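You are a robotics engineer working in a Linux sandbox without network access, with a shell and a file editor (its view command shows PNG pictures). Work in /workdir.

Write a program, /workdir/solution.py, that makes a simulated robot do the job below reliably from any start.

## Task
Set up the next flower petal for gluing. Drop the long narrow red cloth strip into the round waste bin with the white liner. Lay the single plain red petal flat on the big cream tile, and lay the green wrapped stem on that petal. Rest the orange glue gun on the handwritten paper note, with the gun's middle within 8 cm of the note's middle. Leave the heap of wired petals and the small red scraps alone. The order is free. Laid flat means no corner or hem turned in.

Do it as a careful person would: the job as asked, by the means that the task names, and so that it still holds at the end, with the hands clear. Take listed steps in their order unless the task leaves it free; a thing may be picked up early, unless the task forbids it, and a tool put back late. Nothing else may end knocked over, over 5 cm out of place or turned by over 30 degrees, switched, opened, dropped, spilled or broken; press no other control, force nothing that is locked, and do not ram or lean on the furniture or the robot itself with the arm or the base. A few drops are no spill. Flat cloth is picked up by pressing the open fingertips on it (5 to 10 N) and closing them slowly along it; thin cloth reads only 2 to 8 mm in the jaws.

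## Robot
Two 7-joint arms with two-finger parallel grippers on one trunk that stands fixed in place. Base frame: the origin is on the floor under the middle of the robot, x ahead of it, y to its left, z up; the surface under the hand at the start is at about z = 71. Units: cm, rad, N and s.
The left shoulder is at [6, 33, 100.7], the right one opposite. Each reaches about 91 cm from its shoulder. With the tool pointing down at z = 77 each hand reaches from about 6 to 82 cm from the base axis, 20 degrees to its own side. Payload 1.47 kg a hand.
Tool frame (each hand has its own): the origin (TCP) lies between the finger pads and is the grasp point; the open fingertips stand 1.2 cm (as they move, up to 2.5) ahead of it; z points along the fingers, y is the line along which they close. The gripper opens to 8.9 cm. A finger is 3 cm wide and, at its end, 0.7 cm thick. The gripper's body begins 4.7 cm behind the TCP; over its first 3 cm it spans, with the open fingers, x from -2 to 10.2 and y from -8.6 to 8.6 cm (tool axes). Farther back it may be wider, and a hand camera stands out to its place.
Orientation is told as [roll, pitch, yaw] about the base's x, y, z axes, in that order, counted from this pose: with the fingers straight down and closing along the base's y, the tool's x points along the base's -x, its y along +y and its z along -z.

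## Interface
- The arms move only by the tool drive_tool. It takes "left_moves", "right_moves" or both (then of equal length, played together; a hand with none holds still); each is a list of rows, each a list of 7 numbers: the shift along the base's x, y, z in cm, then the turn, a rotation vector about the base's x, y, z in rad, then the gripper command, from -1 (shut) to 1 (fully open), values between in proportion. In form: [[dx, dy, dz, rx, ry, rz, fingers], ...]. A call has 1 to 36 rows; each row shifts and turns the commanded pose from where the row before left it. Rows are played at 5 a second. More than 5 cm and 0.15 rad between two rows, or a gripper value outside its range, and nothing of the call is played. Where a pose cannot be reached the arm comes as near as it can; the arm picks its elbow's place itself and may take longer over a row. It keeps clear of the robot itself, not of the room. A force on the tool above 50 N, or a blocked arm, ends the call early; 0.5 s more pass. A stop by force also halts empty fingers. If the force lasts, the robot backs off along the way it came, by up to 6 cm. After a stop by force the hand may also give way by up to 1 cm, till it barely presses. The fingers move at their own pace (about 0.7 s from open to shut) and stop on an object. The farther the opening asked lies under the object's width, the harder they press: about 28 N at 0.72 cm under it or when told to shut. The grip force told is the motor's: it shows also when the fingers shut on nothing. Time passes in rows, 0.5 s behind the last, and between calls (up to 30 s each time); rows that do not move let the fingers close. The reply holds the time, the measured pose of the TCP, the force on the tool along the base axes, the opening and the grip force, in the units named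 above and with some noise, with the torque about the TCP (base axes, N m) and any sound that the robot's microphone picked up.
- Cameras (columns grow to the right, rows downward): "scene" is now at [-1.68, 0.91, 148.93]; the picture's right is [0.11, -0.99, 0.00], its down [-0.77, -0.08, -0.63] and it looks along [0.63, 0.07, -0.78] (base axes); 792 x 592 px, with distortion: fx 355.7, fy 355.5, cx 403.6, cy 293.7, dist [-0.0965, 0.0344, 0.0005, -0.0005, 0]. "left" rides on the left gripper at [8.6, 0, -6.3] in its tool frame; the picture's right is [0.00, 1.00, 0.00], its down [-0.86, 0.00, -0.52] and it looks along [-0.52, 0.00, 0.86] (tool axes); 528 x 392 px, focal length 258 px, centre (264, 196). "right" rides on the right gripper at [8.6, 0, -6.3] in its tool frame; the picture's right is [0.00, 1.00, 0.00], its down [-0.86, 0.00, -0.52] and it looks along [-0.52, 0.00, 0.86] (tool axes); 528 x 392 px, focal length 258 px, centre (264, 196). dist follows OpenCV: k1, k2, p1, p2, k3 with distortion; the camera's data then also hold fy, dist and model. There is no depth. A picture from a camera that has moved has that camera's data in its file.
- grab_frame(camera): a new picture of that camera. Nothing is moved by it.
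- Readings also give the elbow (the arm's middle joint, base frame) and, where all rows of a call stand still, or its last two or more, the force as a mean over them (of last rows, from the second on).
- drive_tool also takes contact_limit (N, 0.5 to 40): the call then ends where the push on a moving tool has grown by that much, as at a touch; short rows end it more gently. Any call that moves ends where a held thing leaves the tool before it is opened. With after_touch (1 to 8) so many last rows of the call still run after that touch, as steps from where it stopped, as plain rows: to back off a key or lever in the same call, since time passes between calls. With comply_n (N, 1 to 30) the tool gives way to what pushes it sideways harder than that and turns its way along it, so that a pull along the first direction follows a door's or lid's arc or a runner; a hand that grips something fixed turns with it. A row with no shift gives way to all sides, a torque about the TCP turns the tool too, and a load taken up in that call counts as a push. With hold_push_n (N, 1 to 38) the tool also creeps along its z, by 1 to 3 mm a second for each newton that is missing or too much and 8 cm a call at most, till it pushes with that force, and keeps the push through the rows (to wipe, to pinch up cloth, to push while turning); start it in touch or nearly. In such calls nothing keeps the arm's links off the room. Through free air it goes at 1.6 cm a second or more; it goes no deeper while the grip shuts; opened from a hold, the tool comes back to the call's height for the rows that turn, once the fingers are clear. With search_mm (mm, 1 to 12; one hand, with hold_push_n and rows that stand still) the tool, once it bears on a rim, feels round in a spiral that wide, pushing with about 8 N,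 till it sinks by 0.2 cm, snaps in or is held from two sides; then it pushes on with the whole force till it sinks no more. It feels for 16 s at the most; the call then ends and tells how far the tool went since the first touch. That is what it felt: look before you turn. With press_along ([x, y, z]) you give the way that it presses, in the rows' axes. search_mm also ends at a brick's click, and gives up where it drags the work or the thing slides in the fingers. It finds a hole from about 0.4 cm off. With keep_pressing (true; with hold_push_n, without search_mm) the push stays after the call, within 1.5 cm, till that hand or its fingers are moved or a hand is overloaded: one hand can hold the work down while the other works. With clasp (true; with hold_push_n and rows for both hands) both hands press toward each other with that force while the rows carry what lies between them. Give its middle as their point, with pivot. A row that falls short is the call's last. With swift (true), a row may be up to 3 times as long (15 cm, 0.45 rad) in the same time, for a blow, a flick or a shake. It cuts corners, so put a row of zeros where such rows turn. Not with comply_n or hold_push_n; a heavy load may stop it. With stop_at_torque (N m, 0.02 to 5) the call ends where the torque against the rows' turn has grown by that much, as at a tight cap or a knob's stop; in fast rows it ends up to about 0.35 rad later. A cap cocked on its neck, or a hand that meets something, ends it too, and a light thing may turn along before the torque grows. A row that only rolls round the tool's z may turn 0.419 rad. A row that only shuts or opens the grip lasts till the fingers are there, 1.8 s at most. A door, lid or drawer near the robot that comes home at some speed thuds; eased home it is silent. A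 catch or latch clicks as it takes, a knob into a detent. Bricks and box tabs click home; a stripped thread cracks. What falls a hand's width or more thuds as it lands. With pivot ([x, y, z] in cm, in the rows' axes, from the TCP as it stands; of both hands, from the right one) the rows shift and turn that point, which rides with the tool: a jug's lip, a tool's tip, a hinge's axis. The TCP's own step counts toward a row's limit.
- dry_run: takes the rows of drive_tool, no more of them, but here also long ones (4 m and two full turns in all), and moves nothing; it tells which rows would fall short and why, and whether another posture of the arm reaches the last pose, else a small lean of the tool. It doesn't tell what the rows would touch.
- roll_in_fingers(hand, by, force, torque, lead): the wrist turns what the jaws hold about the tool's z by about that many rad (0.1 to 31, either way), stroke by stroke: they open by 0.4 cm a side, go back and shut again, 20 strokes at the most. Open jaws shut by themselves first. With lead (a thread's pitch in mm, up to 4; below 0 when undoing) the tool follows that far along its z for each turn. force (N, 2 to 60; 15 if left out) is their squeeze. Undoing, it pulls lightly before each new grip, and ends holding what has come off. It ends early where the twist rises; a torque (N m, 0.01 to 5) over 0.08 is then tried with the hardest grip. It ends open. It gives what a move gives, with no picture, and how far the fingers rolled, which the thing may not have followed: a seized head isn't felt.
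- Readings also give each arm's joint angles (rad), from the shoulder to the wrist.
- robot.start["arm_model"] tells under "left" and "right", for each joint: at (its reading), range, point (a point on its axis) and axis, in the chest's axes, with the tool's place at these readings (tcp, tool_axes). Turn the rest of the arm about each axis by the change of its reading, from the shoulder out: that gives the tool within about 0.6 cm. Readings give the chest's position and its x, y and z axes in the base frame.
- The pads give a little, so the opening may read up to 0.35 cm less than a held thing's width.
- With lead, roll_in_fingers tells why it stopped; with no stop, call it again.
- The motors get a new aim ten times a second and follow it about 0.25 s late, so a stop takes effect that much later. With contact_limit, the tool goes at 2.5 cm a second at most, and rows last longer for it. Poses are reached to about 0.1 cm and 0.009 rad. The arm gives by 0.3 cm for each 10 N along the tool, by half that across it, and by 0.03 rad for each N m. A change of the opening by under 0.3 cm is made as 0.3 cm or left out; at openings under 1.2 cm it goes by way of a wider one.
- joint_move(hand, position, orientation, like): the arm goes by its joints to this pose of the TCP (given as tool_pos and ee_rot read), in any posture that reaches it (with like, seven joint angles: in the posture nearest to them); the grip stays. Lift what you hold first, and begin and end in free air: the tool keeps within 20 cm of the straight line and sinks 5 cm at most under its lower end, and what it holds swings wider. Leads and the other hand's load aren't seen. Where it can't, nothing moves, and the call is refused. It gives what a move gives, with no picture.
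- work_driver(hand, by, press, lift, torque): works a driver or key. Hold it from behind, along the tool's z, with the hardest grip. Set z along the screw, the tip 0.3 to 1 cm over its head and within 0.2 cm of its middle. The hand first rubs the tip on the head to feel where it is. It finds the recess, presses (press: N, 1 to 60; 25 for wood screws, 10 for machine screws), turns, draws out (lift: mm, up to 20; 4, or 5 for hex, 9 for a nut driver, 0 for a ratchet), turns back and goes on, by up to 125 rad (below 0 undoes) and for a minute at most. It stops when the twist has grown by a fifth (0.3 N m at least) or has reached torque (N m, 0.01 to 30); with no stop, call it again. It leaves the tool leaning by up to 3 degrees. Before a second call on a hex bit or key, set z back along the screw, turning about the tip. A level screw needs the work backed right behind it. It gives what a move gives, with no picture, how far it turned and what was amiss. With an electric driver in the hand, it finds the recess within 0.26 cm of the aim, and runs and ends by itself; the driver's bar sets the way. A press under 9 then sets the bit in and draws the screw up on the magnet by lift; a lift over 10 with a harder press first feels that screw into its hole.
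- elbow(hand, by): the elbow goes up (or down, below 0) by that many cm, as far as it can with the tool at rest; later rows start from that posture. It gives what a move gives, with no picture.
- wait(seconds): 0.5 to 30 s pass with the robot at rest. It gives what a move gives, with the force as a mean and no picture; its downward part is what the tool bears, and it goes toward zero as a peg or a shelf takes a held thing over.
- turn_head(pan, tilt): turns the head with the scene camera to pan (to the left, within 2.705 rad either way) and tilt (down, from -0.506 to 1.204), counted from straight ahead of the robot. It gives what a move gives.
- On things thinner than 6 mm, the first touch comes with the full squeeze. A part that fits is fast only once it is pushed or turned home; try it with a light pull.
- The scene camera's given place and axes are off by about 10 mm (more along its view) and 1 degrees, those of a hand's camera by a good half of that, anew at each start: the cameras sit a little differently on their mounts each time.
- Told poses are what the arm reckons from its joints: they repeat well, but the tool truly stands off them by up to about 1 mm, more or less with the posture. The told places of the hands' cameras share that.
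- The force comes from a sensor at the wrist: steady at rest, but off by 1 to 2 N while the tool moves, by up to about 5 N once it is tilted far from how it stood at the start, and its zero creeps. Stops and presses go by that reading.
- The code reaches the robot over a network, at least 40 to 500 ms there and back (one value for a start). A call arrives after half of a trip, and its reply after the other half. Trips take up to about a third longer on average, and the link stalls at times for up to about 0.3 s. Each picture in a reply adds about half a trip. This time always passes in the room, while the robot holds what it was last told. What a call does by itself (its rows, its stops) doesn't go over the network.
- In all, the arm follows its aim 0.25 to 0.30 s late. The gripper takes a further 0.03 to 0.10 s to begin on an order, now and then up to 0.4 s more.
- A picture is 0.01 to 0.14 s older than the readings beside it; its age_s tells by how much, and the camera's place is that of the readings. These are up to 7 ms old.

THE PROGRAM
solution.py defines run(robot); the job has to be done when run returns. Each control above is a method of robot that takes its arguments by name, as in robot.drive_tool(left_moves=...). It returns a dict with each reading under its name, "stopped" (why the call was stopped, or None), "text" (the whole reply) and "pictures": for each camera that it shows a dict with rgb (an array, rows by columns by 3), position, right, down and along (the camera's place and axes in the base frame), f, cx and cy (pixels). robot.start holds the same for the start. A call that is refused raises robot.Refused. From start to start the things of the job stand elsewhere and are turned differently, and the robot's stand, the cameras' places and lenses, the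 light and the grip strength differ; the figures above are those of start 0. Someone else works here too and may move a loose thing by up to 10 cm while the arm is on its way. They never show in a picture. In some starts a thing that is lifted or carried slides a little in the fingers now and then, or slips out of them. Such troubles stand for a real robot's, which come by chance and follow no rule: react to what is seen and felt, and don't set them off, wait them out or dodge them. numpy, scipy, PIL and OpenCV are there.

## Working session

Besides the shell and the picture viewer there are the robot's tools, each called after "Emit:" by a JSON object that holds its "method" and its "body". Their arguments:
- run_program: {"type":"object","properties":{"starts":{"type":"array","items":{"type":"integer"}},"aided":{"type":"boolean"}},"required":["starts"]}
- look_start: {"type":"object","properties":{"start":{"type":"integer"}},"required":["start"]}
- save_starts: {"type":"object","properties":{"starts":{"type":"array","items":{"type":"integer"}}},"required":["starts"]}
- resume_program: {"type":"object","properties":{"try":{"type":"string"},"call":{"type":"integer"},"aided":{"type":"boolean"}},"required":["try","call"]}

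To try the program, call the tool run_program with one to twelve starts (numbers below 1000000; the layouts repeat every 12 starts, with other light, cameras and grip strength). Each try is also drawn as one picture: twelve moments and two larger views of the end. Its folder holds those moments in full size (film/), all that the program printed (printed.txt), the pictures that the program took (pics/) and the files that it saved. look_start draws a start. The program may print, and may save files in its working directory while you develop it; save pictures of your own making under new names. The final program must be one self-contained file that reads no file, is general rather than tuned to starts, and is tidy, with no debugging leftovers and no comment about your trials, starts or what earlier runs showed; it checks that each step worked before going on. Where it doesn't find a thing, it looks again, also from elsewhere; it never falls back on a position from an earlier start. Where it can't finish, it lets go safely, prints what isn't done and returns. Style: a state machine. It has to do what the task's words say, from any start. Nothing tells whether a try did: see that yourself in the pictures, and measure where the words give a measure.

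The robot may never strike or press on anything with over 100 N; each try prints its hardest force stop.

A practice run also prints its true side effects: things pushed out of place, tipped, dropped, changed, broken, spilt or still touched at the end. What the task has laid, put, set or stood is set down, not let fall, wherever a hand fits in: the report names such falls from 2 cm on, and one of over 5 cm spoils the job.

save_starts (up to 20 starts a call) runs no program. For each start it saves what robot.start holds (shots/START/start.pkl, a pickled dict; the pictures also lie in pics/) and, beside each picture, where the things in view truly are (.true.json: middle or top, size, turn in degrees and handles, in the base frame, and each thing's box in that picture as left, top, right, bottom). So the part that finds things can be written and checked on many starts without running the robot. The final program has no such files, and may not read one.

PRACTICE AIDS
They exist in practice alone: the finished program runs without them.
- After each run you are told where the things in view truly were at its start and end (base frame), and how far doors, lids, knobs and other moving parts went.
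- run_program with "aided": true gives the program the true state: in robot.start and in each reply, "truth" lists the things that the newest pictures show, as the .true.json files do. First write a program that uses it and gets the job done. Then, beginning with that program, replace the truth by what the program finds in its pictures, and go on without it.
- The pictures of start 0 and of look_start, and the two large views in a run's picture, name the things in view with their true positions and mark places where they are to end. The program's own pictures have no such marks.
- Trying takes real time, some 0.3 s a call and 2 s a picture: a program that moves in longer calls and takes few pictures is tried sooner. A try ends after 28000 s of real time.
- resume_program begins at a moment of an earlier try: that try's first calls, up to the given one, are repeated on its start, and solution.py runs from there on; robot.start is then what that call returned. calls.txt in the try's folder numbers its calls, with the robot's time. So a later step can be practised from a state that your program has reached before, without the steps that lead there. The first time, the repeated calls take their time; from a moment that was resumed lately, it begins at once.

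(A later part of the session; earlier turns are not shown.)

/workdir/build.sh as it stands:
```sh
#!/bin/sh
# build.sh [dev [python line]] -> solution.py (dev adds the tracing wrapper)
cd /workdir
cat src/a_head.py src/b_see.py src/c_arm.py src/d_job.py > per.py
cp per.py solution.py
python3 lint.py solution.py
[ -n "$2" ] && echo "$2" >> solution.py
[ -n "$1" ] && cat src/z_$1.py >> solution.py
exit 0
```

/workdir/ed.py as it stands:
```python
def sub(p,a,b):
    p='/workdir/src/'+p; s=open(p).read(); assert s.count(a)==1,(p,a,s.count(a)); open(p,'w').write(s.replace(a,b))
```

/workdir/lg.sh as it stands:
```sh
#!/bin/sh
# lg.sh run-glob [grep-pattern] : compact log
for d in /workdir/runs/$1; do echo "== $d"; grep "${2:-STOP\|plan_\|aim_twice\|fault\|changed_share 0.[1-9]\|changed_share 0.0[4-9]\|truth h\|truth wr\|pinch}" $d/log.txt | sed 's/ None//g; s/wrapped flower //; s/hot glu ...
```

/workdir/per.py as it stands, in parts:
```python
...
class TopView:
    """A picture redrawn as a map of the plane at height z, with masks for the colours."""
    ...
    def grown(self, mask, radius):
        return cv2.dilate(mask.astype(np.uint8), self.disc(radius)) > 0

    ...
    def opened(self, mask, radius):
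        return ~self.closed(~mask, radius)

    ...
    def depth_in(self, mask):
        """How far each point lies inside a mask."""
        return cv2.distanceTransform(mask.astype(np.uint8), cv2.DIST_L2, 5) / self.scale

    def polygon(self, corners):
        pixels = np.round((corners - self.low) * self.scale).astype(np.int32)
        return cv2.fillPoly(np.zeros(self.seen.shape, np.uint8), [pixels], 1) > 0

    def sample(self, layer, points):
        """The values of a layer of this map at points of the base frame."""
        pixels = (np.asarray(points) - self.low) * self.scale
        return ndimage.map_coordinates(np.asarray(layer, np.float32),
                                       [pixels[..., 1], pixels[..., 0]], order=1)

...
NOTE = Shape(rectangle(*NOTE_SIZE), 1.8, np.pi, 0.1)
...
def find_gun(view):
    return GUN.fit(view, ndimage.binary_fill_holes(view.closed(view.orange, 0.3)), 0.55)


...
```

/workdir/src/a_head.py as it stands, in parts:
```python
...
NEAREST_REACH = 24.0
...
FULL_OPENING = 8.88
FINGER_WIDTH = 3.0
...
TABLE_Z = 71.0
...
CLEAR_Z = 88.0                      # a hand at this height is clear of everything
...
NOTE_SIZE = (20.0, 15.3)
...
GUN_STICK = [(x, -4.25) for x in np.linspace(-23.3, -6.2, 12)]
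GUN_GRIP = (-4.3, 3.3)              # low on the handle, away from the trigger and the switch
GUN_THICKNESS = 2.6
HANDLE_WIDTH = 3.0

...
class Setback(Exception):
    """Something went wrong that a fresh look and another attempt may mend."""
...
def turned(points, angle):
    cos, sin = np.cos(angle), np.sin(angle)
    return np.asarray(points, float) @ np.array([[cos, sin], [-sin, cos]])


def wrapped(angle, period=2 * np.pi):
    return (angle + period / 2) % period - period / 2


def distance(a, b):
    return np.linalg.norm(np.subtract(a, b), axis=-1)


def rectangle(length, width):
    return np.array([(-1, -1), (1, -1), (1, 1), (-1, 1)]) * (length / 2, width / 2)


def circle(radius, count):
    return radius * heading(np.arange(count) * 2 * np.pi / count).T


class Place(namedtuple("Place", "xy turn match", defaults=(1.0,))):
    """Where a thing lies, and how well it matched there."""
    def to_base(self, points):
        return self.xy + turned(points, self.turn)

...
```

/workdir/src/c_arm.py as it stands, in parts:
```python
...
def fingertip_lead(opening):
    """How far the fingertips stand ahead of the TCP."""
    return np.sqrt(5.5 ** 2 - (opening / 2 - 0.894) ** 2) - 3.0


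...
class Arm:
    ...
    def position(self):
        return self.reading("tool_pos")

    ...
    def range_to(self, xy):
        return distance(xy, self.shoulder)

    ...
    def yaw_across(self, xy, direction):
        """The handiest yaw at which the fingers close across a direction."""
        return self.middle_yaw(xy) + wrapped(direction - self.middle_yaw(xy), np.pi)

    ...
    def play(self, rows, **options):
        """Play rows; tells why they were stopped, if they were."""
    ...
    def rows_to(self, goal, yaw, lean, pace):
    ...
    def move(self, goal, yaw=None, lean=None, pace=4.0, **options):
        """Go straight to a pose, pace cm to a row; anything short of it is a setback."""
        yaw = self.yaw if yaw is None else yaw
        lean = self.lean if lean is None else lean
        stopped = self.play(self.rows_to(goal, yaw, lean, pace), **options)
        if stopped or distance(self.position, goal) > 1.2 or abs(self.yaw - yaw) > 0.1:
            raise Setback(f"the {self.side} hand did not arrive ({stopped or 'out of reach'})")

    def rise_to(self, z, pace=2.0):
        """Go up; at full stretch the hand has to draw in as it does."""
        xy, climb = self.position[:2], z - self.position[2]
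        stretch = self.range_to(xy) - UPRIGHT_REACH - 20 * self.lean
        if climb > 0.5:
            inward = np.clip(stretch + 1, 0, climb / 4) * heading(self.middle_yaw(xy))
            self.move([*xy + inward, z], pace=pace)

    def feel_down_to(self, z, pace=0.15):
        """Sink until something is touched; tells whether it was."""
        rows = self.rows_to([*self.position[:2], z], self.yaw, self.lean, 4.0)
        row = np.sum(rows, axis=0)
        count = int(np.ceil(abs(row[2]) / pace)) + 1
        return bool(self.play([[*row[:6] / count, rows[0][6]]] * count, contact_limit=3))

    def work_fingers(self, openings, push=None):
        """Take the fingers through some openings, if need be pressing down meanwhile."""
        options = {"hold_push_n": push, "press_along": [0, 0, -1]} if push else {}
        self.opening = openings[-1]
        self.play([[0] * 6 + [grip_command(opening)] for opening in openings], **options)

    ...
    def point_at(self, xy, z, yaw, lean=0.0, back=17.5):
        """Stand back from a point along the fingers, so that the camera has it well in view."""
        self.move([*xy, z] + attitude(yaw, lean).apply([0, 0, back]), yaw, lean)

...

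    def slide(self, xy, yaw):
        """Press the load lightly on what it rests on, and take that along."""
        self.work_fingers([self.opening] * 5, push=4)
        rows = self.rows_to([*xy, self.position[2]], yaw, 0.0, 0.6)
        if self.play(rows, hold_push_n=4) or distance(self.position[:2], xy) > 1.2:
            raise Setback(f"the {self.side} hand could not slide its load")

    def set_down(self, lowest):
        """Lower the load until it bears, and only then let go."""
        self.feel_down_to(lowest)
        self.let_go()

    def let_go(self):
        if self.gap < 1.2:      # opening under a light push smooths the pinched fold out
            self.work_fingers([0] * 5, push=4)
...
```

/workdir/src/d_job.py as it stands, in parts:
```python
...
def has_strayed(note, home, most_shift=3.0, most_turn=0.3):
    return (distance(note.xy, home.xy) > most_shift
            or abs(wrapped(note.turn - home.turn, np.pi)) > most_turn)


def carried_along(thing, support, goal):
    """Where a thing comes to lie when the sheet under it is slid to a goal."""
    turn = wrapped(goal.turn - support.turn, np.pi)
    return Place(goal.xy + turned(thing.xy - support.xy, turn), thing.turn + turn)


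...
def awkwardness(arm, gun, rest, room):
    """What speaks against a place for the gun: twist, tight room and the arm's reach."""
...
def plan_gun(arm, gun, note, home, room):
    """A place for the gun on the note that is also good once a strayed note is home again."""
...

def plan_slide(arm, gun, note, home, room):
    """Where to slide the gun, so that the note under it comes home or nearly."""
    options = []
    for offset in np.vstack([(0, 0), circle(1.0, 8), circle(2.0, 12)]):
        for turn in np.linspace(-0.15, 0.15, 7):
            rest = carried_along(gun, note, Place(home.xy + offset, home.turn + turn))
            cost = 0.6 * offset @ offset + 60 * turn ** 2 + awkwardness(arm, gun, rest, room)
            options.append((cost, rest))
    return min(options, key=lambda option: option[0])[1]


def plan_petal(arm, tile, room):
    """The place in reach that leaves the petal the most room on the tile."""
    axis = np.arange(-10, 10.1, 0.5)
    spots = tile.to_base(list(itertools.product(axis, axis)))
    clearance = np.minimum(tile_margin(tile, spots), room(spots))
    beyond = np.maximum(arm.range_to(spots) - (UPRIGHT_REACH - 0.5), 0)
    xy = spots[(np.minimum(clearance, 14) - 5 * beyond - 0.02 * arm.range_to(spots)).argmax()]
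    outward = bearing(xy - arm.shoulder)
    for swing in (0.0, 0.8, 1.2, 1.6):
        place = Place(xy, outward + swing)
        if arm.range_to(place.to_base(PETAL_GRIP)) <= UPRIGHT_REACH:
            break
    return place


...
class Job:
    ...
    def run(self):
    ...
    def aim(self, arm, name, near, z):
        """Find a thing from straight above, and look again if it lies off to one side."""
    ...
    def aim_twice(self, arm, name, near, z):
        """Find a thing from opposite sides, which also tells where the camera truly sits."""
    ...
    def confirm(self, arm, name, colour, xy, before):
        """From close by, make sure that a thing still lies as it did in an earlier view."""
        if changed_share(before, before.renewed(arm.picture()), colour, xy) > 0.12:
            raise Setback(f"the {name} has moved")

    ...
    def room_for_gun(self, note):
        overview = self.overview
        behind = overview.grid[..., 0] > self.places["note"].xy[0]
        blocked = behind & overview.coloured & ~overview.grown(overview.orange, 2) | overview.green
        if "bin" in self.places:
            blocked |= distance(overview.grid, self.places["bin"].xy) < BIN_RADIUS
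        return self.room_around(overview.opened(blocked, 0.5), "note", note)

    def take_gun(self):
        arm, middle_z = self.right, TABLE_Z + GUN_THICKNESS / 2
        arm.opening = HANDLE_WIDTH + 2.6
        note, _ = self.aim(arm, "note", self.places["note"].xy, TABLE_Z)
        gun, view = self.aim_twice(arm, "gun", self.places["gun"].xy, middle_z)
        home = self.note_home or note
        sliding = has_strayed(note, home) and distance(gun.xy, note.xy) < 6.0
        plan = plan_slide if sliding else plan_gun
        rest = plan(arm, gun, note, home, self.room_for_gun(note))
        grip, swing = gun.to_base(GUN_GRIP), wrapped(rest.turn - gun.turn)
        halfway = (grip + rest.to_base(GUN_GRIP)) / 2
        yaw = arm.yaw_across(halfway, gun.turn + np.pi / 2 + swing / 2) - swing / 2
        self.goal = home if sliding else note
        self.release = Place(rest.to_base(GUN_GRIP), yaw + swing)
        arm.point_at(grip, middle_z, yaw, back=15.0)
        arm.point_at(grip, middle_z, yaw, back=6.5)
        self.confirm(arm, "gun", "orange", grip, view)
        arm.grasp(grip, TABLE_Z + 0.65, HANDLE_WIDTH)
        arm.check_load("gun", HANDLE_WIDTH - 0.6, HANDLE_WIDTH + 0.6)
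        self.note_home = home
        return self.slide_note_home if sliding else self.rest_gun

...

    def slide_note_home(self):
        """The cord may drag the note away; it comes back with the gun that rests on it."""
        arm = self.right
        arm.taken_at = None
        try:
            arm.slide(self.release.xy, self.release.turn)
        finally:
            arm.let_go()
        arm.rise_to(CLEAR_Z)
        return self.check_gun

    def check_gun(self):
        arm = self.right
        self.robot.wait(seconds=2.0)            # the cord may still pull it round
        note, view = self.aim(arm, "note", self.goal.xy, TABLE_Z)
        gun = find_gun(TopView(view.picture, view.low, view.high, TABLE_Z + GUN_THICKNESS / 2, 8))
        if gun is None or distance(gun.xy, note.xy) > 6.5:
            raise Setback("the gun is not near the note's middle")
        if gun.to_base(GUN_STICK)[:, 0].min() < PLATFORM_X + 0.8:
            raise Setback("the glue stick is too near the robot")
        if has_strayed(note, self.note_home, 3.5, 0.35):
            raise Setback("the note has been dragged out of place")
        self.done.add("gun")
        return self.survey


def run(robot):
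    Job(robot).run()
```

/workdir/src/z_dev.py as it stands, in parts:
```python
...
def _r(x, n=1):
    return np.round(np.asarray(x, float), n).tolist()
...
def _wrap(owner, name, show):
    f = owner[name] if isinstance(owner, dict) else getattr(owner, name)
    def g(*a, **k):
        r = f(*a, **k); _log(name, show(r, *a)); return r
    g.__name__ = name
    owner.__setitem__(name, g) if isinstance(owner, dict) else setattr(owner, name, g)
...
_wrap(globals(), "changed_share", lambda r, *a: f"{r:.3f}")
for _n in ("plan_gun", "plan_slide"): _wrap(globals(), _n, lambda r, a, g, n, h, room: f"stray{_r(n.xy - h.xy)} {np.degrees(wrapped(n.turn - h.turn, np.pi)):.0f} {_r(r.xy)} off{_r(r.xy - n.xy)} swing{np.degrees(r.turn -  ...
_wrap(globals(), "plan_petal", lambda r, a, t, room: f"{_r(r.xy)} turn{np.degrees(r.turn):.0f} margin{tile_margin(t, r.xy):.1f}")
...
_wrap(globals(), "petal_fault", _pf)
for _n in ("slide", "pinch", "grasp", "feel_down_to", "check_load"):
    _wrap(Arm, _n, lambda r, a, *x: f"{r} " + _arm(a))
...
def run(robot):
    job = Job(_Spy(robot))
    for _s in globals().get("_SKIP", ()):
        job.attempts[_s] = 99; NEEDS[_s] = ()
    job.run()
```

View /workdir/tmp/m.png

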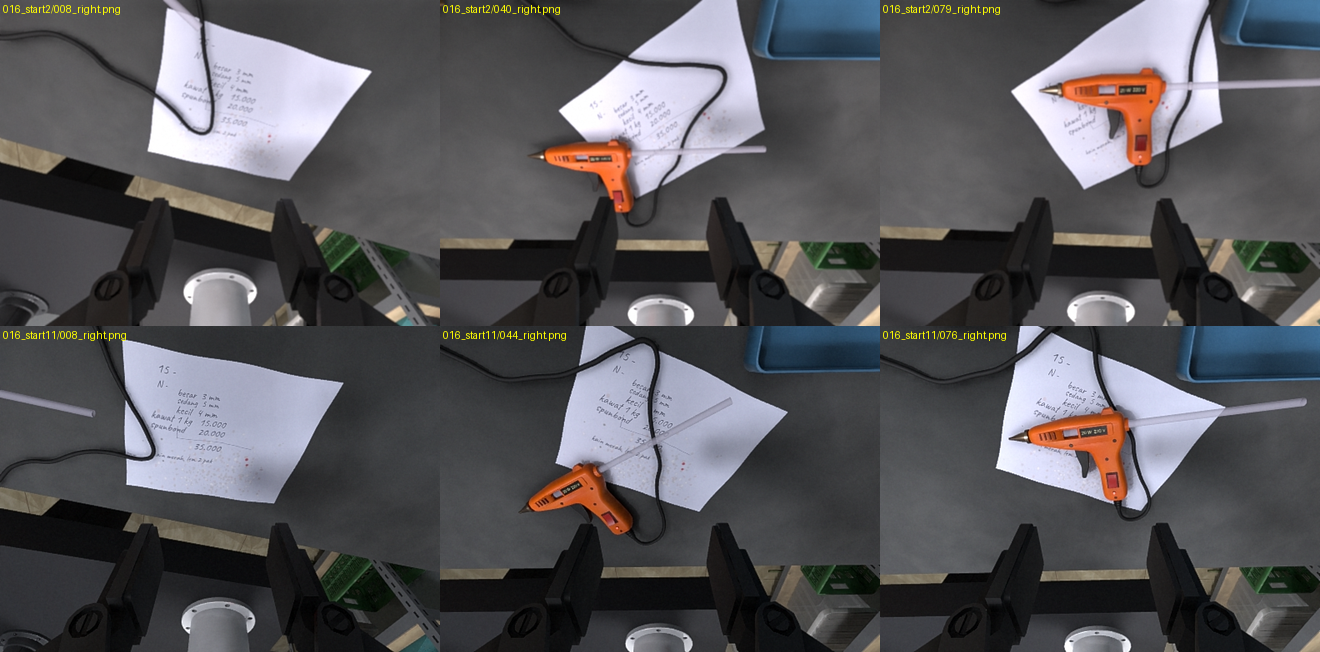

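```bash
cd /workdir && cat >> ed.py <<'EOF'
def cut(p,a,b,new=''):
    p='/workdir/src/'+p; s=open(p).read(); i=s.index(a); j=s.index(b,i); open(p,'w').write(s[:i]+new+s[j:])
EOF
cp -r src tmp/src_gunslide; cat > tmp/e.py <<'EOF'
import sys; sys.path.insert(0,'/workdir')
from ed import sub, cut
cut('c_arm.py','    def slide(','    def set_down(','''    def slide_sheet(self, start, end):
        """Press the fingertips on a sheet on the table and take it along; turns are yaws."""
        z = TABLE_Z + fingertip_lead(self.opening)
        self.move([*start.xy, z + 3.5], start.turn, 0.0, pace=1.5, contact_limit=6)
        if not self.feel_down_to(z - 1.0, pace=0.3) or self.position[2] > z + 0.4:
            raise Setback("the fingers did not come down on bare paper")
        self.work_fingers([self.opening] * 5, push=9)
        rows = self.rows_to([*end.xy, self.position[2]], end.turn, 0.0, 0.6)
        if self.play(rows, hold_push_n=9):
            raise Setback("the fingers could not slide the sheet")
        self.rise_to(z + 5.0, pace=1.0)

''')
sub('c_arm.py','''        self.feel_down_to(lowest)
        self.let_go()

    def let_go(self):
''','''        self.feel_down_to(lowest)
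''')
cut('d_job.py','def plan_slide(','def plan_petal(','''def plan_return(arm, gun, note, home, room):
    """Where to slide the note: home or nearly, and so that the gun on it lies well."""
    def cost(goal):
        return (0.6 * distance(goal.xy, home.xy) ** 2 + 60 * (goal.turn - home.turn) ** 2
                + awkwardness(arm, gun, carried_along(gun, note, goal), room))

    offsets = np.vstack([(0, 0), circle(1.0, 8), circle(2.0, 12)])
    return min((Place(home.xy + offset, home.turn + turn) for offset in offsets
                for turn in np.linspace(-0.15, 0.15, 7)), key=cost)


def plan_press(arm, view, gun, note, goal):
    """A place and an opening at which both fingertips find bare paper, wide apart by the gun."""
    covered = view.opened(~view.pale, 0.15) | view.polygon(gun.to_base(GUN_STICK))
    bare = view.depth_in(view.polygon(note.to_base(NOTE.outline)) & ~view.grown(covered, 0.6))
    spots = note.to_base(list(itertools.product(*(np.arange(-s / 2, s / 2, 0.5) for s in NOTE_SIZE))))
    ends = goal.xy + turned(spots - note.xy, wrapped(goal.turn - note.turn, np.pi))
    spots = spots[np.minimum(arm.range_to(spots), arm.range_to(ends)) > NEAREST_REACH]
    options = []
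    for turn, opening in itertools.product(np.arange(0, np.pi, 0.2), (2.0, 4.0, 6.0, 8.0)):
        tips = turned([*rectangle(FINGER_WIDTH, opening + 0.7), *rectangle(0, opening + 0.7)], turn)
        margins = view.sample(bare, spots[:, None] + tips).min(axis=1)
        options += [(opening + 3 * min(margin, 1.5) - distance(spot, gun.xy), Place(spot, turn), opening)
                    for spot, margin in zip(spots, margins) if margin > 0.5]
    if not options:
        raise Setback("there is no bare paper to press on")
    return max(options, key=lambda option: option[0])[1:]


''')
cut('d_job.py','    def take_gun(','        grip, swing =','''    def view_note(self, near):
        """The note, the gun if it lies there, and the view that shows them."""
        self.right.opening = FULL_OPENING
        note, view = self.aim(self.right, "note", near, TABLE_Z)
        gun = find_gun(TopView(view.picture, view.low, view.high, GUN_MIDDLE_Z, 8))
        return note, gun if gun and distance(gun.xy, note.xy) < 6.5 else None, view

    def take_gun(self):
        arm = self.right
        note, gun, view = self.view_note(self.places["note"].xy)
        home = self.note_home or note
        if gun and has_strayed(note, home):
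            return self.return_note
        arm.opening = HANDLE_WIDTH + 2.6
        gun, view = self.aim_twice(arm, "gun", self.places["gun"].xy, GUN_MIDDLE_Z)
        rest = plan_gun(arm, gun, note, home, self.room_for_gun(note))
''')
sub('d_job.py','self.goal = home if sliding else note','self.goal = note')
sub('d_job.py','''        arm.point_at(grip, middle_z, yaw, back=15.0)
        arm.point_at(grip, middle_z, yaw, back=6.5)
        self.confirm(arm, "gun"''','''        arm.point_at(grip, GUN_MIDDLE_Z, yaw, back=15.0)
        arm.point_at(grip, GUN_MIDDLE_Z, yaw, back=6.5)
        self.confirm(arm, "gun"''')
sub('d_job.py','return self.slide_note_home if sliding else self.rest_gun','return self.rest_gun')
sub('a_head.py','GUN_THICKNESS = 2.6\n','GUN_MIDDLE_Z = TABLE_Z + 1.3\n')
cut('d_job.py','    def slide_note_home(','        if gun.to_base(GUN_STICK)[:, 0]','''    def return_note(self):
        """The cord may drag the note away; slide it home with the gun riding on it."""
        arm = self.right
        note, gun, view = self.view_note(self.places["note"].xy)
        if gun is None:
            raise Setback("the gun is no longer on the note")
        self.goal = plan_return(arm, gun, note, self.note_home, self.room_for_gun(note))
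        start, arm.opening = plan_press(arm, view, gun, note, self.goal)
        end = carried_along(start, note, self.goal)
        offset = arm.yaw_across(start.xy, (start.turn + end.turn) / 2) - (start.turn + end.turn) / 2
        start, end = (place._replace(turn=place.turn + offset) for place in (start, end))
        arm.point_at(start.xy, TABLE_Z, start.turn, back=15.0)
        arm.slide_sheet(start, end)
        arm.rise_to(CLEAR_Z)
        return self.check_gun

    def check_gun(self):
        self.robot.wait(seconds=2.0)            # the cord may still pull the gun round
        note, gun, _ = self.view_note(self.goal.xy)
        if gun is None:
            raise Setback("the gun is not near the note's middle")
''')
sub('z_dev.py','for _n in ("plan_gun", "plan_slide")','for _n in ("plan_gun", "plan_return")')
sub('z_dev.py','for _n in ("slide", "pinch",','_wrap(globals(), "plan_press", lambda r, a, v, g, n, goal: f"{_r(r[0].xy - n.xy)} {np.degrees(r[0].turn):.0f} w{r[1]}")\nfor _n in ("slide_sheet", "pinch",')
sub('z_dev.py','''    job.run()''','''    if globals().get("_HOME"):
        job.note_home = Place(np.array(_HOME[:2]), np.radians(_HOME[2]))
    for _a in (job.left, job.right):
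        _a.yaw = _a.sign * 3.14 + wrapped(_a.yaw - _a.sign * 3.14) if robot.start["time"] > 1 else _a.yaw
    job.run()''')
EOF
python3 tmp/e.py; ./build.sh dev '_SKIP=("strip","petal","stem"); _HOME=(35.9,-25.0,94)'; python3 -c "import solution"; rm -f log.txt
```

```text
unused local contour in __init__
unused globals []
unused methods []
long lines [312, 650, 657]
```

Emit:
{"method": "resume_program", "body": {"try": "016_start2", "call": 56, "aided": true}}

```text
start 2: the program ran to its end; ended at 213 s after 44 calls; force stops 0; side effects: none; picture: runs/017_start2/film.png
truly, at the start (base frame, cm): cloth strip middle [74.1, 18.2, 72.9], its own corners [[82.2, 21.2, 72.9], [65.6, 16.8, 72.8], [66.0, 15.4, 72.7], [82.6, 19.7, 72.8]], 100% lying open; waste bin middle [66.2, -24.2, 61.8], turned -90.0 degrees; plain petal middle [35.9, 35.0, 71.2], its own corners [[29.2, 39.7, 71.0], [26.7, 32.0, 71.0], [40.8, 28.3, 71.0], [43.0, 39.8, 71.0]], 100% lying open; work tile top [78.8, 27.0, 72.7], turned -90.0 degrees; wrapped flower stem middle [35.0, 19.0, 72.0], turned 0.0 degrees; hot glue gun middle [45.5, 4.6, 72.3], turned 71.0 degrees; handwritten note middle [36.0, -25.0, 71.0], its own corners [[27.5, -15.5, 71.0], [29.5, -34.5, 71.0], [44.7, -35.6, 71.0], [42.7, -14.5, 71.0]], 100% lying open; glue gun switch middle [43.0, 0.9, 73.7], turned to 12.0 degrees (shut -12.0, open 12.0); glue stick in the gun middle [45.0, -10.1, 72.3], slid to 0.0 (shut 0.0, open 9.0); glue gun trigger middle [46.2, 3.0, 72.3], turned to -0.0 degrees (shut 0.0, open 22.0); glue gun cord middle [61.0, -6.2, 72.8]; cloth offcut middle [67.2, -4.2, 72.1], its own corners [[66.1, -5.8, 72.0], [68.4, -4.2, 72.1], [68.3, -2.7, 72.0], [66.0, -4.3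, 72.0]], 100% lying open; cloth offcut middle [67.5, -2.1, 72.1], its own corners [[66.0, -2.9, 72.0], [68.8, -2.5, 72.1], [68.9, -1.2, 72.0], [66.1, -1.7, 72.0]], 100% lying open; cloth offcut middle [67.9, -10.9, 72.1], its own corners [[66.1, -11.7, 72.0], [69.6, -11.2, 72.0], [69.7, -10.1, 72.0], [66.2, -10.5, 72.0]], 100% lying open; cloth offcut middle [69.3, -5.1, 72.1], its own corners [[68.1, -5.4, 72.1], [70.6, -6.5, 72.2], [70.5, -4.9, 72.2], [68.0, -3.7, 72.0]], 100% lying open; cloth offcut middle [69.3, -7.4, 72.1], its own corners [[68.6, -8.3, 72.0], [70.9, -7.5, 72.1], [70.0, -6.5, 72.1], [67.8, -7.4, 72.0]], 100% lying open
truly, at the end (base frame, cm): cloth strip middle [74.1, 18.2, 72.9], its own corners [[82.2, 21.2, 72.9], [65.6, 16.8, 72.8], [66.0, 15.4, 72.7], [82.6, 19.7, 72.8]], 100% lying open; waste bin middle [66.2, -24.2, 61.8], turned -90.0 degrees; plain petal middle [35.9, 35.0, 71.2], its own corners [[29.2, 39.7, 71.0], [26.7, 32.0, 71.0], [40.8, 28.3, 71.0], [43.0, 39.8, 71.0]], 100% lying open; work tile top [78.8, 27.0, 72.7], turned -90.0 degrees; wrapped flower stem middle [35.0, 19.0, 72.0], turned 0.0 degrees; hot glue gun middle [35.0, -23.6, 72.3], turned 98.0 degrees; handwritten note middle [36.4, -25.0, 71.0], its own corners [[27.4, -16.0, 71.0], [30.4, -34.9, 71.0], [45.7, -35.1, 71.0], [42.5, -14.2, 71.0]], 100% lying open; glue stick in the gun middle [41.2, -36.8, 72.4], slid to 0.0 (shut 0.0, open 9.0); glue gun switch middle [34.4, -28.0, 73.7], turned to 12.0 degrees (shut -12.0, open 12.0); glue gun trigger middle [36.3, -24.7, 72.4], turned to -0.0 degrees (shut 0.0, open 22.0); stem wire middle [64.0, 50.6, 72.1], turned -7.0 degrees; stem wire middle [65.3, 48.2, 72.1], turned -4.0 degrees; stem wire middle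 [63.9, 50.9, 72.1], turned -7.0 degrees; stem wire middle [65.0, 49.1, 72.1], turned -5.0 degrees; stem wire middle [65.3, 48.8, 72.1], turned -5.0 degrees; stem wire middle [64.2, 51.2, 72.1], turned -7.0 degrees
truly, parts that move: glue gun switch turns from -12 (shut) to 12 (open) degrees: 12 at the start, 12 to 12 on the way, 12 at the end; glue stick in the gun slides from 0 (shut) to 90 (open) mm: 0 at the start, 0 to 0 on the way, 0 at the end; glue gun trigger turns from 0 (shut) to 22 (open) degrees: -0 at the start, -0 to -0 on the way, -0 at the end
Setback in return_note: the right hand did not arrive (stopped in row 3 (right hand): the held thing left the tool; the commanded pose is now the measured one)
NOT DONE: drop the strip into the bin
NOT DONE: lay the petal flat on the tile
NOT DONE: lay the stem on the petal
Done: rest the glue gun on the note
```

```bash
cd /workdir && ./lg.sh '017*' 'STOP\|plan_\|truth h\|slide\|feel' | awk '!/75\.[4-9]\]/' | sed 's/ 1.0 71.0//; s/gap.*F/F/' | cut -c1-110
```

```text
== /workdir/runs/017_start2
8 plan_return stray[8.4,-8.6] 28 [35.9,-25.0] off[-8.4,8.6] swing2 tip[42.9,-47.6]
8 plan_press [1.4,2.7] 69 w8.0
11 feel_down_to True right p[45.8,-30.9,72.7] yaw-1.94 lean0.00 F[-0.5,0.2,-0.2]
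13  T gun [42.0,-31.1,72.3] -> [33.9,-22.0,72.3] 93.0 0
13  T note [44.4,-33.6,71.0] -> [36.4,-25.1,71.1] 2 1.0 71.5
14    STOP stopped in row 3 (right hand): the held thing left the tool; the commanded pose is now the measured
25 plan_gun stray[0.3,0.0] 4 [34.8,-23.6] off[-1.4,1.4] swing1 tip[42.4,-46.0]
30 feel_down_to False right p[30.7,-26.6,74.1] yaw-3.03 lean0.00 F[-0.2,0.2,-0.7]
35 feel_down_to True right p[32.2,-28.3,74.1] yaw-3.00 lean0.01 F[-0.2,0.0,-0.7]
```

```bash
cd /workdir
cat > tmp/e.py <<'EOF'
import sys; sys.path.insert(0,'/workdir')
from ed import sub, cut
sub('c_arm.py','''        self.rise_to(z + 5.0, pace=1.0)
''','''        self.opening += 0.6                     # or the sheet counts as a load that is lost
        self.play(self.rows_to(self.position + (0, 0, 1.5), self.yaw, 0.0, 0.5))
        self.rise_to(z + 5.0, pace=1.0)
''')
EOF
python3 tmp/e.py; ./build.sh dev
```

```text
unused local contour in __init__
unused globals []
unused methods []
long lines [312, 652, 659]
```

Emit:
{"method": "run_program", "body": {"starts": [13,16,17,20], "aided": true}}

```text
start 13: the program ran to its end; ended at 257 s after 108 calls; force stops 0; side effects: none; picture: runs/018_start13/film.png
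truly, at the start (base frame, cm): cloth strip middle [69.1, 13.2, 72.9], its own corners [[77.2, 16.2, 72.9], [60.6, 11.8, 72.8], [61.0, 10.4, 72.7], [77.6, 14.7, 72.8]], 100% lying open; waste bin middle [61.2, -29.2, 61.8], turned -90.0 degrees; plain petal middle [30.9, 30.0, 71.2], its own corners [[24.2, 34.7, 71.0], [21.7, 27.0, 71.0], [35.8, 23.3, 71.0], [38.0, 34.8, 71.0]], 100% lying open; work tile top [73.8, 22.0, 72.7], turned -90.0 degrees; wrapped flower stem middle [27.6, 11.8, 72.0], turned -63.0 degrees; hot glue gun middle [33.3, -18.0, 72.3], turned 149.0 degrees; handwritten note middle [31.2, -30.4, 71.0], its own corners [[22.2, -21.3, 71.0], [25.0, -40.2, 71.0], [40.3, -40.6, 71.0], [37.4, -19.6, 71.0]], 100% lying open; glue gun cord middle [54.0, -9.4, 73.1]; cloth offcut middle [62.2, -9.2, 72.1], its own corners [[61.1, -10.8, 72.0], [63.4, -9.2, 72.1], [63.3, -7.7, 72.0], [61.0, -9.3, 72.0]], 100% lying open; cloth offcut middle [62.5, -7.1, 72.1], its own corners [[61.0, -7.9, 72.0], [63.8, -7.5, 72.1], [63.9, -6.2, 72.0], [61.1, -6.7, 72.0]], 100% lying open; glue stick in the gun middle [47.6, -21.4, 72.5], slid to -0.0 (shut 0.0, open 9.0); cloth offcut middle [64.3, -10.1, 72.1], its own corners [[63.1, -10.4, 72.1], [65.6, -11.5, 72.2], [65.5, -9.9, 72.2], [63.0, -8.7, 72.0]], 100% lying open; cloth offcut middle [62.9, -15.9, 72.1], its own corners [[61.1, -16.7, 72.0], [64.6, -16.2, 72.0], [64.7, -15.1, 72.0], [61.2, -15.5, 72.0]], 100% lying open; cloth offcut middle [64.3, -12.4, 72.1], its own corners [[63.6, -13.3, 72.0], [65.9, -12.5, 72.1], [65.0, -11.5, 72.1], [62.8, -12.4, 72.0]], 100% lying open; cloth offcut middle [65.2, -8.0, 72.1], its own corners [[64.0, -9.3, 72.0], [66.7, -8.0, 72.0], [66.4, -6.7, 72.0], [63.7, -8.0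, 72.0]], 100% lying open; cloth offcut middle [65.8, -10.1, 72.2], its own corners [[64.5, -10.7, 72.2], [66.7, -10.7, 72.2], [67.2, -9.5, 72.2], [65.0, -9.5, 72.2]], 100% lying open
truly, at the end (base frame, cm): cloth strip middle [60.0, -29.2, 53.2], its own corners [[68.1, -28.3, 52.2], [53.9, -31.1, 57.6], [53.8, -29.6, 57.6], [67.8, -26.8, 52.2]], 99% lying open; waste bin middle [61.2, -29.2, 61.8], turned -90.0 degrees; plain petal middle [68.2, 27.7, 72.9], its own corners [[62.3, 33.3, 72.7], [58.7, 26.0, 72.7], [72.3, 20.4, 73.2], [75.9, 31.5, 73.0]], 100% lying open; work tile top [73.8, 22.0, 72.7], turned -90.0 degrees; wrapped flower stem middle [67.9, 26.5, 73.8], turned -9.0 degrees; hot glue gun middle [31.2, -30.7, 72.3], turned 147.0 degrees; handwritten note middle [31.2, -32.2, 71.0], its own corners [[22.7, -22.6, 71.0], [24.5, -41.7, 71.0], [39.8, -42.9, 71.0], [37.9, -21.8, 71.0]], 100% lying open; glue gun switch middle [34.1, -34.0, 73.7], turned to 12.0 degrees (shut -12.0, open 12.0); glue stick in the gun middle [45.3, -34.6, 72.4], slid to 0.0 (shut 0.0, open 9.0); glue gun trigger middle [32.9, -30.3, 72.4], turned to -0.0 degrees (shut 0.0, open 22.0); stem wire middle [59.0, 45.6, 72.1], turned -7.0 degrees; stem wire middle [58.9, 45.9, 72.1], turned -7.0 degrees; stem wire middle [60.0, 44.1, 72.1], turned -5.0 degrees; stem wire middle [60.3, 43.2, 72.1], turned -4.0 degrees; stem wire middle [59.2, 46.2, 72.1], turned -7.0 degrees; stem wire middle [60.3, 43.8, 72.1], turned -5.0 degrees
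truly, parts that move: glue stick in the gun slides from 0 (shut) to 90 (open) mm: -0 at the start, -0 to -0 on the way, 0 at the end; glue gun switch turns from -12 (shut) to 12 (open) degrees: 12 at the start, 12 to 12 on the way, 12 at the end; glue gun trigger turns from 0 (shut) to 22 (open) degrees: -0 at the start, -0 to -0 on the way, -0 at the end
Done: drop the strip into the bin
Done: lay the petal flat on the tile
Done: lay the stem on the petal
Done: rest the glue gun on the note

start 16: the program ran to its end; ended at 270 s after 109 calls; force stops 0; side effects: none; picture: runs/018_start16/film.png
truly, at the start (base frame, cm): cloth strip middle [74.1, 8.2, 72.9], its own corners [[82.2, 11.2, 72.9], [65.6, 6.8, 72.8], [66.0, 5.4, 72.7], [82.6, 9.7, 72.8]], 100% lying open; waste bin middle [66.2, -34.2, 61.8], turned -90.0 degrees; plain petal middle [35.9, 25.0, 71.2], its own corners [[29.2, 29.7, 71.0], [26.7, 22.0, 71.0], [40.8, 18.3, 71.0], [43.0, 29.8, 71.0]], 100% lying open; work tile top [78.8, 17.0, 72.7], turned -90.0 degrees; wrapped flower stem middle [29.0, 5.9, 72.0], turned -129.0 degrees; hot glue gun middle [34.2, -20.3, 72.3], turned 130.0 degrees; handwritten note middle [36.0, -35.0, 71.0], its own corners [[27.4, -25.5, 71.0], [29.5, -44.6, 71.0], [44.8, -45.6, 71.0], [42.7, -24.5, 71.0]], 100% lying open; glue gun switch middle [36.1, -24.4, 73.7], turned to 12.0 degrees (shut -12.0, open 12.0); glue gun trigger middle [36.0, -20.5, 72.4], turned to -0.0 degrees (shut 0.0, open 22.0); glue gun cord middle [58.1, -12.6, 73.8]; glue stick in the gun middle [46.6, -28.2, 72.4], slid to 0.0 (shut 0.0, open 9.0); stem wire middle [65.3, 38.2, 72.1], turned -4.0 degrees; stem wire middle [65.0, 39.1, 72.1], turned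 -5.0 degrees; stem wire middle [64.0, 40.6, 72.1], turned -7.0 degrees; stem wire middle [65.3, 38.8, 72.1], turned -5.0 degrees; stem wire middle [63.9, 40.9, 72.1], turned -7.0 degrees
truly, at the end (base frame, cm): cloth strip middle [66.9, -31.5, 52.6], its own corners [[73.1, -35.6, 51.8], [59.5, -32.2, 51.8], [59.5, -32.2, 53.3], [73.0, -35.6, 53.3]], 46% lying open; waste bin middle [66.2, -34.2, 61.8], turned -90.0 degrees; plain petal middle [72.2, 24.2, 72.9], its own corners [[64.1, 23.5, 72.7], [67.1, 16.0, 72.7], [80.3, 22.3, 72.7], [74.6, 32.4, 73.2]], 100% lying open; work tile top [78.8, 17.0, 72.7], turned -90.0 degrees; wrapped flower stem middle [73.8, 23.3, 73.8], turned 40.0 degrees; hot glue gun middle [35.6, -33.4, 72.3], turned 141.0 degrees; handwritten note middle [36.6, -36.8, 71.0], its own corners [[27.9, -27.4, 71.0], [30.2, -46.4, 71.0], [45.4, -47.2, 71.0], [43.1, -26.2, 71.0]], 100% lying open; glue gun switch middle [38.3, -37.0, 73.7], turned to 12.0 degrees (shut -12.0, open 12.0); glue gun trigger middle [37.4, -33.3, 72.4], turned to -0.0 degrees (shut 0.0, open 22.0); glue stick in the gun middle [49.3, -38.7, 72.4], slid to 0.0 (shut 0.0, open 9.0); stem wire middle [63.9, 40.9, 72.1], turned -7.0 degrees; stem wire middle [64.0, 40.6, 72.1], turned -7.0 degrees; stem wire middle [64.2, 41.2, 72.1], turned -7.0 degrees; stem wire middle [65.0, 39.1, 72.1], turned -5.0 degrees; stem wire middle [65.0, 40.3, 72.1], turned -7.0 degrees; stem wire middle [65.0, 40.0, 72.1], turned -6.0 degrees
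truly, parts that move: glue gun switch turns from -12 (shut) to 12 (open) degrees: 12 at the start, 12 to 12 on the way, 12 at the end; glue gun trigger turns from 0 (shut) to 22 (open) degrees: -0 at the start, -0 to -0 on the way, -0 at the end; glue stick in the gun slides from 0 (shut) to 90 (open) mm: 0 at the start, 0 to 0 on the way, 0 at the end
Done: drop the strip into the bin
Done: lay the petal flat on the tile
Done: lay the stem on the petal
Done: rest the glue gun on the note

start 17: the program ran to its end; ended at 314 s after 148 calls; force stops 0; side effects: none; picture: runs/018_start17/film.png
truly, at the start (base frame, cm): cloth strip middle [74.1, 8.2, 72.9], its own corners [[82.2, 11.2, 72.9], [65.6, 6.8, 72.8], [66.0, 5.4, 72.7], [82.6, 9.7, 72.8]], 100% lying open; waste bin middle [66.2, -34.2, 61.8], turned -90.0 degrees; plain petal middle [35.9, 25.0, 71.2], its own corners [[29.2, 29.7, 71.0], [26.7, 22.0, 71.0], [40.8, 18.3, 71.0], [43.0, 29.8, 71.0]], 100% lying open; work tile top [78.8, 17.0, 72.7], turned -90.0 degrees; wrapped flower stem middle [46.8, 27.2, 72.0], turned -86.0 degrees; hot glue gun middle [28.7, -18.8, 72.3], turned -77.0 degrees; handwritten note middle [36.0, -35.0, 71.0], its own corners [[27.4, -25.5, 71.0], [29.4, -44.5, 71.0], [44.7, -45.6, 71.0], [42.7, -24.5, 71.0]], 100% lying open; glue gun switch middle [28.9, -14.4, 73.7], turned to 12.0 degrees (shut -12.0, open 12.0); glue gun cord middle [61.3, -3.1, 72.8]; glue gun trigger middle [27.2, -17.8, 72.3], turned to -0.0 degrees (shut 0.0, open 22.0); cloth offcut middle [67.2, -14.2, 72.1], its own corners [[66.1, -15.8, 72.0], [68.4, -14.2, 72.1], [68.3, -12.7, 72.0], [66.0, -14.3, 72.0]], 100% lying open; cloth offcut middle [67.5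, -12.1, 72.1], its own corners [[66.0, -12.9, 72.0], [68.8, -12.5, 72.1], [68.9, -11.2, 72.0], [66.1, -11.7, 72.0]], 100% lying open; glue stick in the gun middle [21.2, -6.2, 72.3], slid to 0.0 (shut 0.0, open 9.0); cloth offcut middle [69.3, -15.1, 72.1], its own corners [[68.1, -15.4, 72.1], [70.6, -16.5, 72.2], [70.5, -14.9, 72.2], [68.0, -13.7, 72.0]], 100% lying open; cloth offcut middle [67.9, -20.9, 72.1], its own corners [[66.1, -21.7, 72.0], [69.6, -21.2, 72.0], [69.7, -20.1, 72.0], [66.2, -20.5, 72.0]], 100% lying open; cloth offcut middle [69.3, -17.4, 72.1], its own corners [[68.6, -18.3, 72.0], [70.9, -17.5, 72.1], [70.0, -16.5, 72.1], [67.8, -17.4, 72.0]], 100% lying open
truly, at the end (base frame, cm): cloth strip middle [65.2, -37.8, 52.6], its own corners [[72.4, -37.3, 53.3], [59.3, -33.3, 53.4], [59.3, -33.2, 51.9], [72.4, -37.3, 51.8]], 46% lying open; waste bin middle [66.2, -34.2, 61.8], turned -90.0 degrees; plain petal middle [73.5, 21.9, 72.9], its own corners [[66.2, 18.4, 72.7], [71.7, 12.4, 72.7], [81.8, 23.0, 73.0], [72.8, 30.5, 73.0]], 100% lying open; work tile top [78.8, 17.0, 72.7], turned -90.0 degrees; wrapped flower stem middle [74.5, 21.0, 73.8], turned 60.0 degrees; hot glue gun middle [34.6, -33.6, 72.3], turned -65.0 degrees; handwritten note middle [36.0, -35.0, 71.0], its own corners [[27.5, -25.5, 71.0], [29.4, -44.5, 71.0], [44.7, -45.6, 71.0], [42.7, -24.5, 71.0]], 100% lying open; glue gun switch middle [33.9, -29.2, 73.7], turned to 12.0 degrees (shut -12.0, open 12.0); glue gun trigger middle [33.0, -32.9, 72.4], turned to -0.0 degrees (shut 0.0, open 22.0); glue stick in the gun middle [24.8, -22.7, 72.4], slid to 0.0 (shut 0.0, open 9.0); stem wire middle [63.9, 40.9, 72.1], turned -7.0 degrees; stem wire middle [64.0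, 40.6, 72.1], turned -7.0 degrees; stem wire middle [64.2, 41.2, 72.1], turned -7.0 degrees; stem wire middle [65.0, 39.1, 72.1], turned -5.0 degrees; stem wire middle [65.0, 40.3, 72.1], turned -7.0 degrees; stem wire middle [65.0, 40.0, 72.1], turned -6.0 degrees
truly, parts that move: glue gun switch turns from -12 (shut) to 12 (open) degrees: 12 at the start, 12 to 12 on the way, 12 at the end; glue gun trigger turns from 0 (shut) to 22 (open) degrees: -0 at the start, -0 to -0 on the way, -0 at the end; glue stick in the gun slides from 0 (shut) to 90 (open) mm: 0 at the start, 0 to 0 on the way, 0 at the end
Setback in check_strip: the strip is not seen to lie in the bin
NOT DONE: drop the strip into the bin
Done: lay the petal flat on the tile
Done: lay the stem on the petal
Done: rest the glue gun on the note

start 20: the program ran to its end; ended at 684 s after 295 calls; force stops 0; side effects: none; picture: runs/018_start20/film.png
truly, at the start (base frame, cm): cloth strip middle [74.1, 8.2, 72.9], its own corners [[82.2, 11.2, 72.9], [65.6, 6.8, 72.8], [66.0, 5.4, 72.7], [82.6, 9.7, 72.8]], 100% lying open; waste bin middle [66.2, -34.2, 61.8], turned -90.0 degrees; plain petal middle [35.9, 25.0, 71.2], its own corners [[29.2, 29.7, 71.0], [26.7, 22.0, 71.0], [40.8, 18.3, 71.0], [43.0, 29.8, 71.0]], 100% lying open; work tile top [78.8, 17.0, 72.7], turned -90.0 degrees; wrapped flower stem middle [30.0, 1.0, 72.0], turned 30.0 degrees; hot glue gun middle [38.4, -19.0, 72.3], turned 19.0 degrees; handwritten note middle [36.0, -35.0, 71.0], its own corners [[27.4, -25.5, 71.0], [29.4, -44.5, 71.0], [44.7, -45.6, 71.0], [42.7, -24.5, 71.0]], 100% lying open; glue gun switch middle [34.0, -19.3, 73.7], turned to 12.0 degrees (shut -12.0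, open 12.0); glue gun trigger middle [37.6, -20.6, 72.4], turned to -0.0 degrees (shut 0.0, open 22.0); glue stick in the gun middle [26.6, -27.8, 72.4], slid to 0.0 (shut 0.0, open 9.0); glue gun cord middle [60.0, -3.7, 73.7]; cloth offcut middle [67.2, -14.2, 72.1], its own corners [[66.1, -15.8, 72.0], [68.4, -14.2, 72.1], [68.3, -12.7, 72.0], [66.0, -14.3, 72.0]], 100% lying open; cloth offcut middle [67.9, -20.9, 72.1], its own corners [[66.1, -21.7, 72.0], [69.6, -21.2, 72.0], [69.7, -20.1, 72.0], [66.2, -20.5, 72.0]], 100% lying open; cloth offcut middle [67.5, -12.1, 72.1], its own corners [[66.0, -12.9, 72.0], [68.8, -12.5, 72.1], [68.9, -11.2, 72.0], [66.1, -11.7, 72.0]], 100% lying open; cloth offcut middle [69.3, -17.4, 72.1], its own corners [[68.6, -18.3, 72.0], [70.9, -17.5, 72.1], [70.0, -16.5, 72.1], [67.8, -17.4, 72.0]], 100% lying open; cloth offcut middle [69.3, -15.1, 72.1], its own corners [[68.1, -15.4, 72.1], [70.6, -16.5, 72.2], [70.5, -14.9, 72.2], [68.0, -13.7, 72.0]], 100% lying open
truly, at the end (base frame, cm): cloth strip middle [66.4, -34.8, 52.6], its own corners [[72.6, -37.0, 51.8], [60.6, -38.6, 51.8], [60.8, -38.8, 53.3], [72.7, -36.9, 53.3]], 50% lying open; waste bin middle [66.2, -34.2, 61.8], turned -90.0 degrees; plain petal middle [76.6, 28.4, 73.8], its own corners [[70.1, 23.6, 72.9], [76.1, 19.1, 75.7], [84.3, 31.1, 74.2], [75.0, 36.4, 73.5]], 96% lying open; work tile top [78.8, 17.0, 72.7], turned -90.0 degrees; wrapped flower stem middle [76.3, 20.0, 73.7], turned 51.0 degrees; hot glue gun middle [39.6, -33.0, 72.3], turned -34.0 degrees; handwritten note middle [36.0, -35.0, 71.0], its own corners [[27.6, -25.4, 71.0], [29.4, -44.5, 71.0], [44.7, -45.6, 71.0], [42.8, -24.5, 71.0]], 100% lying open; glue gun switch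 middle [36.7, -29.7, 73.7], turned to 12.0 degrees (shut -12.0, open 12.0); glue gun trigger middle [37.9, -33.3, 72.4], turned to -0.0 degrees (shut 0.0, open 22.0); glue stick in the gun middle [25.5, -29.0, 72.4], slid to 0.0 (shut 0.0, open 9.0); stem wire middle [63.9, 40.9, 72.1], turned -7.0 degrees; stem wire middle [64.0, 40.6, 72.1], turned -7.0 degrees; stem wire middle [64.2, 41.2, 72.1], turned -7.0 degrees; stem wire middle [65.0, 39.1, 72.1], turned -5.0 degrees; stem wire middle [65.0, 40.3, 72.1], turned -7.0 degrees; stem wire middle [65.0, 40.0, 72.1], turned -6.0 degrees
truly, parts that move: glue gun switch turns from -12 (shut) to 12 (open) degrees: 12 at the start, 12 to 12 on the way, 12 at the end; glue gun trigger turns from 0 (shut) to 22 (open) degrees: -0 at the start, -0 to -0 on the way, -0 at the end; glue stick in the gun slides from 0 (shut) to 90 (open) mm: 0 at the start, 0 to 0 on the way, 0 at the end
Setback in take_stem: the stem is not in the fingers
Setback in check_petal: the petal is not where it was
Setback in take_petal: the petal is not in the fingers
Setback in take_petal: the petal is not in the fingers
Setback in lay_petal: the left hand did not arrive (stopped in row 8 (left hand): the held thing left the tool; the commanded pose is now the measured one)
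Setback in check_petal: the petal is not where it was
Setback in take_petal: the petal is not where it was
Setback in take_petal: the petal is not where it was
Done: drop the strip into the bin
NOT DONE: lay the petal flat on the tile
NOT DONE: lay the stem on the petal
Done: rest the glue gun on the note
```

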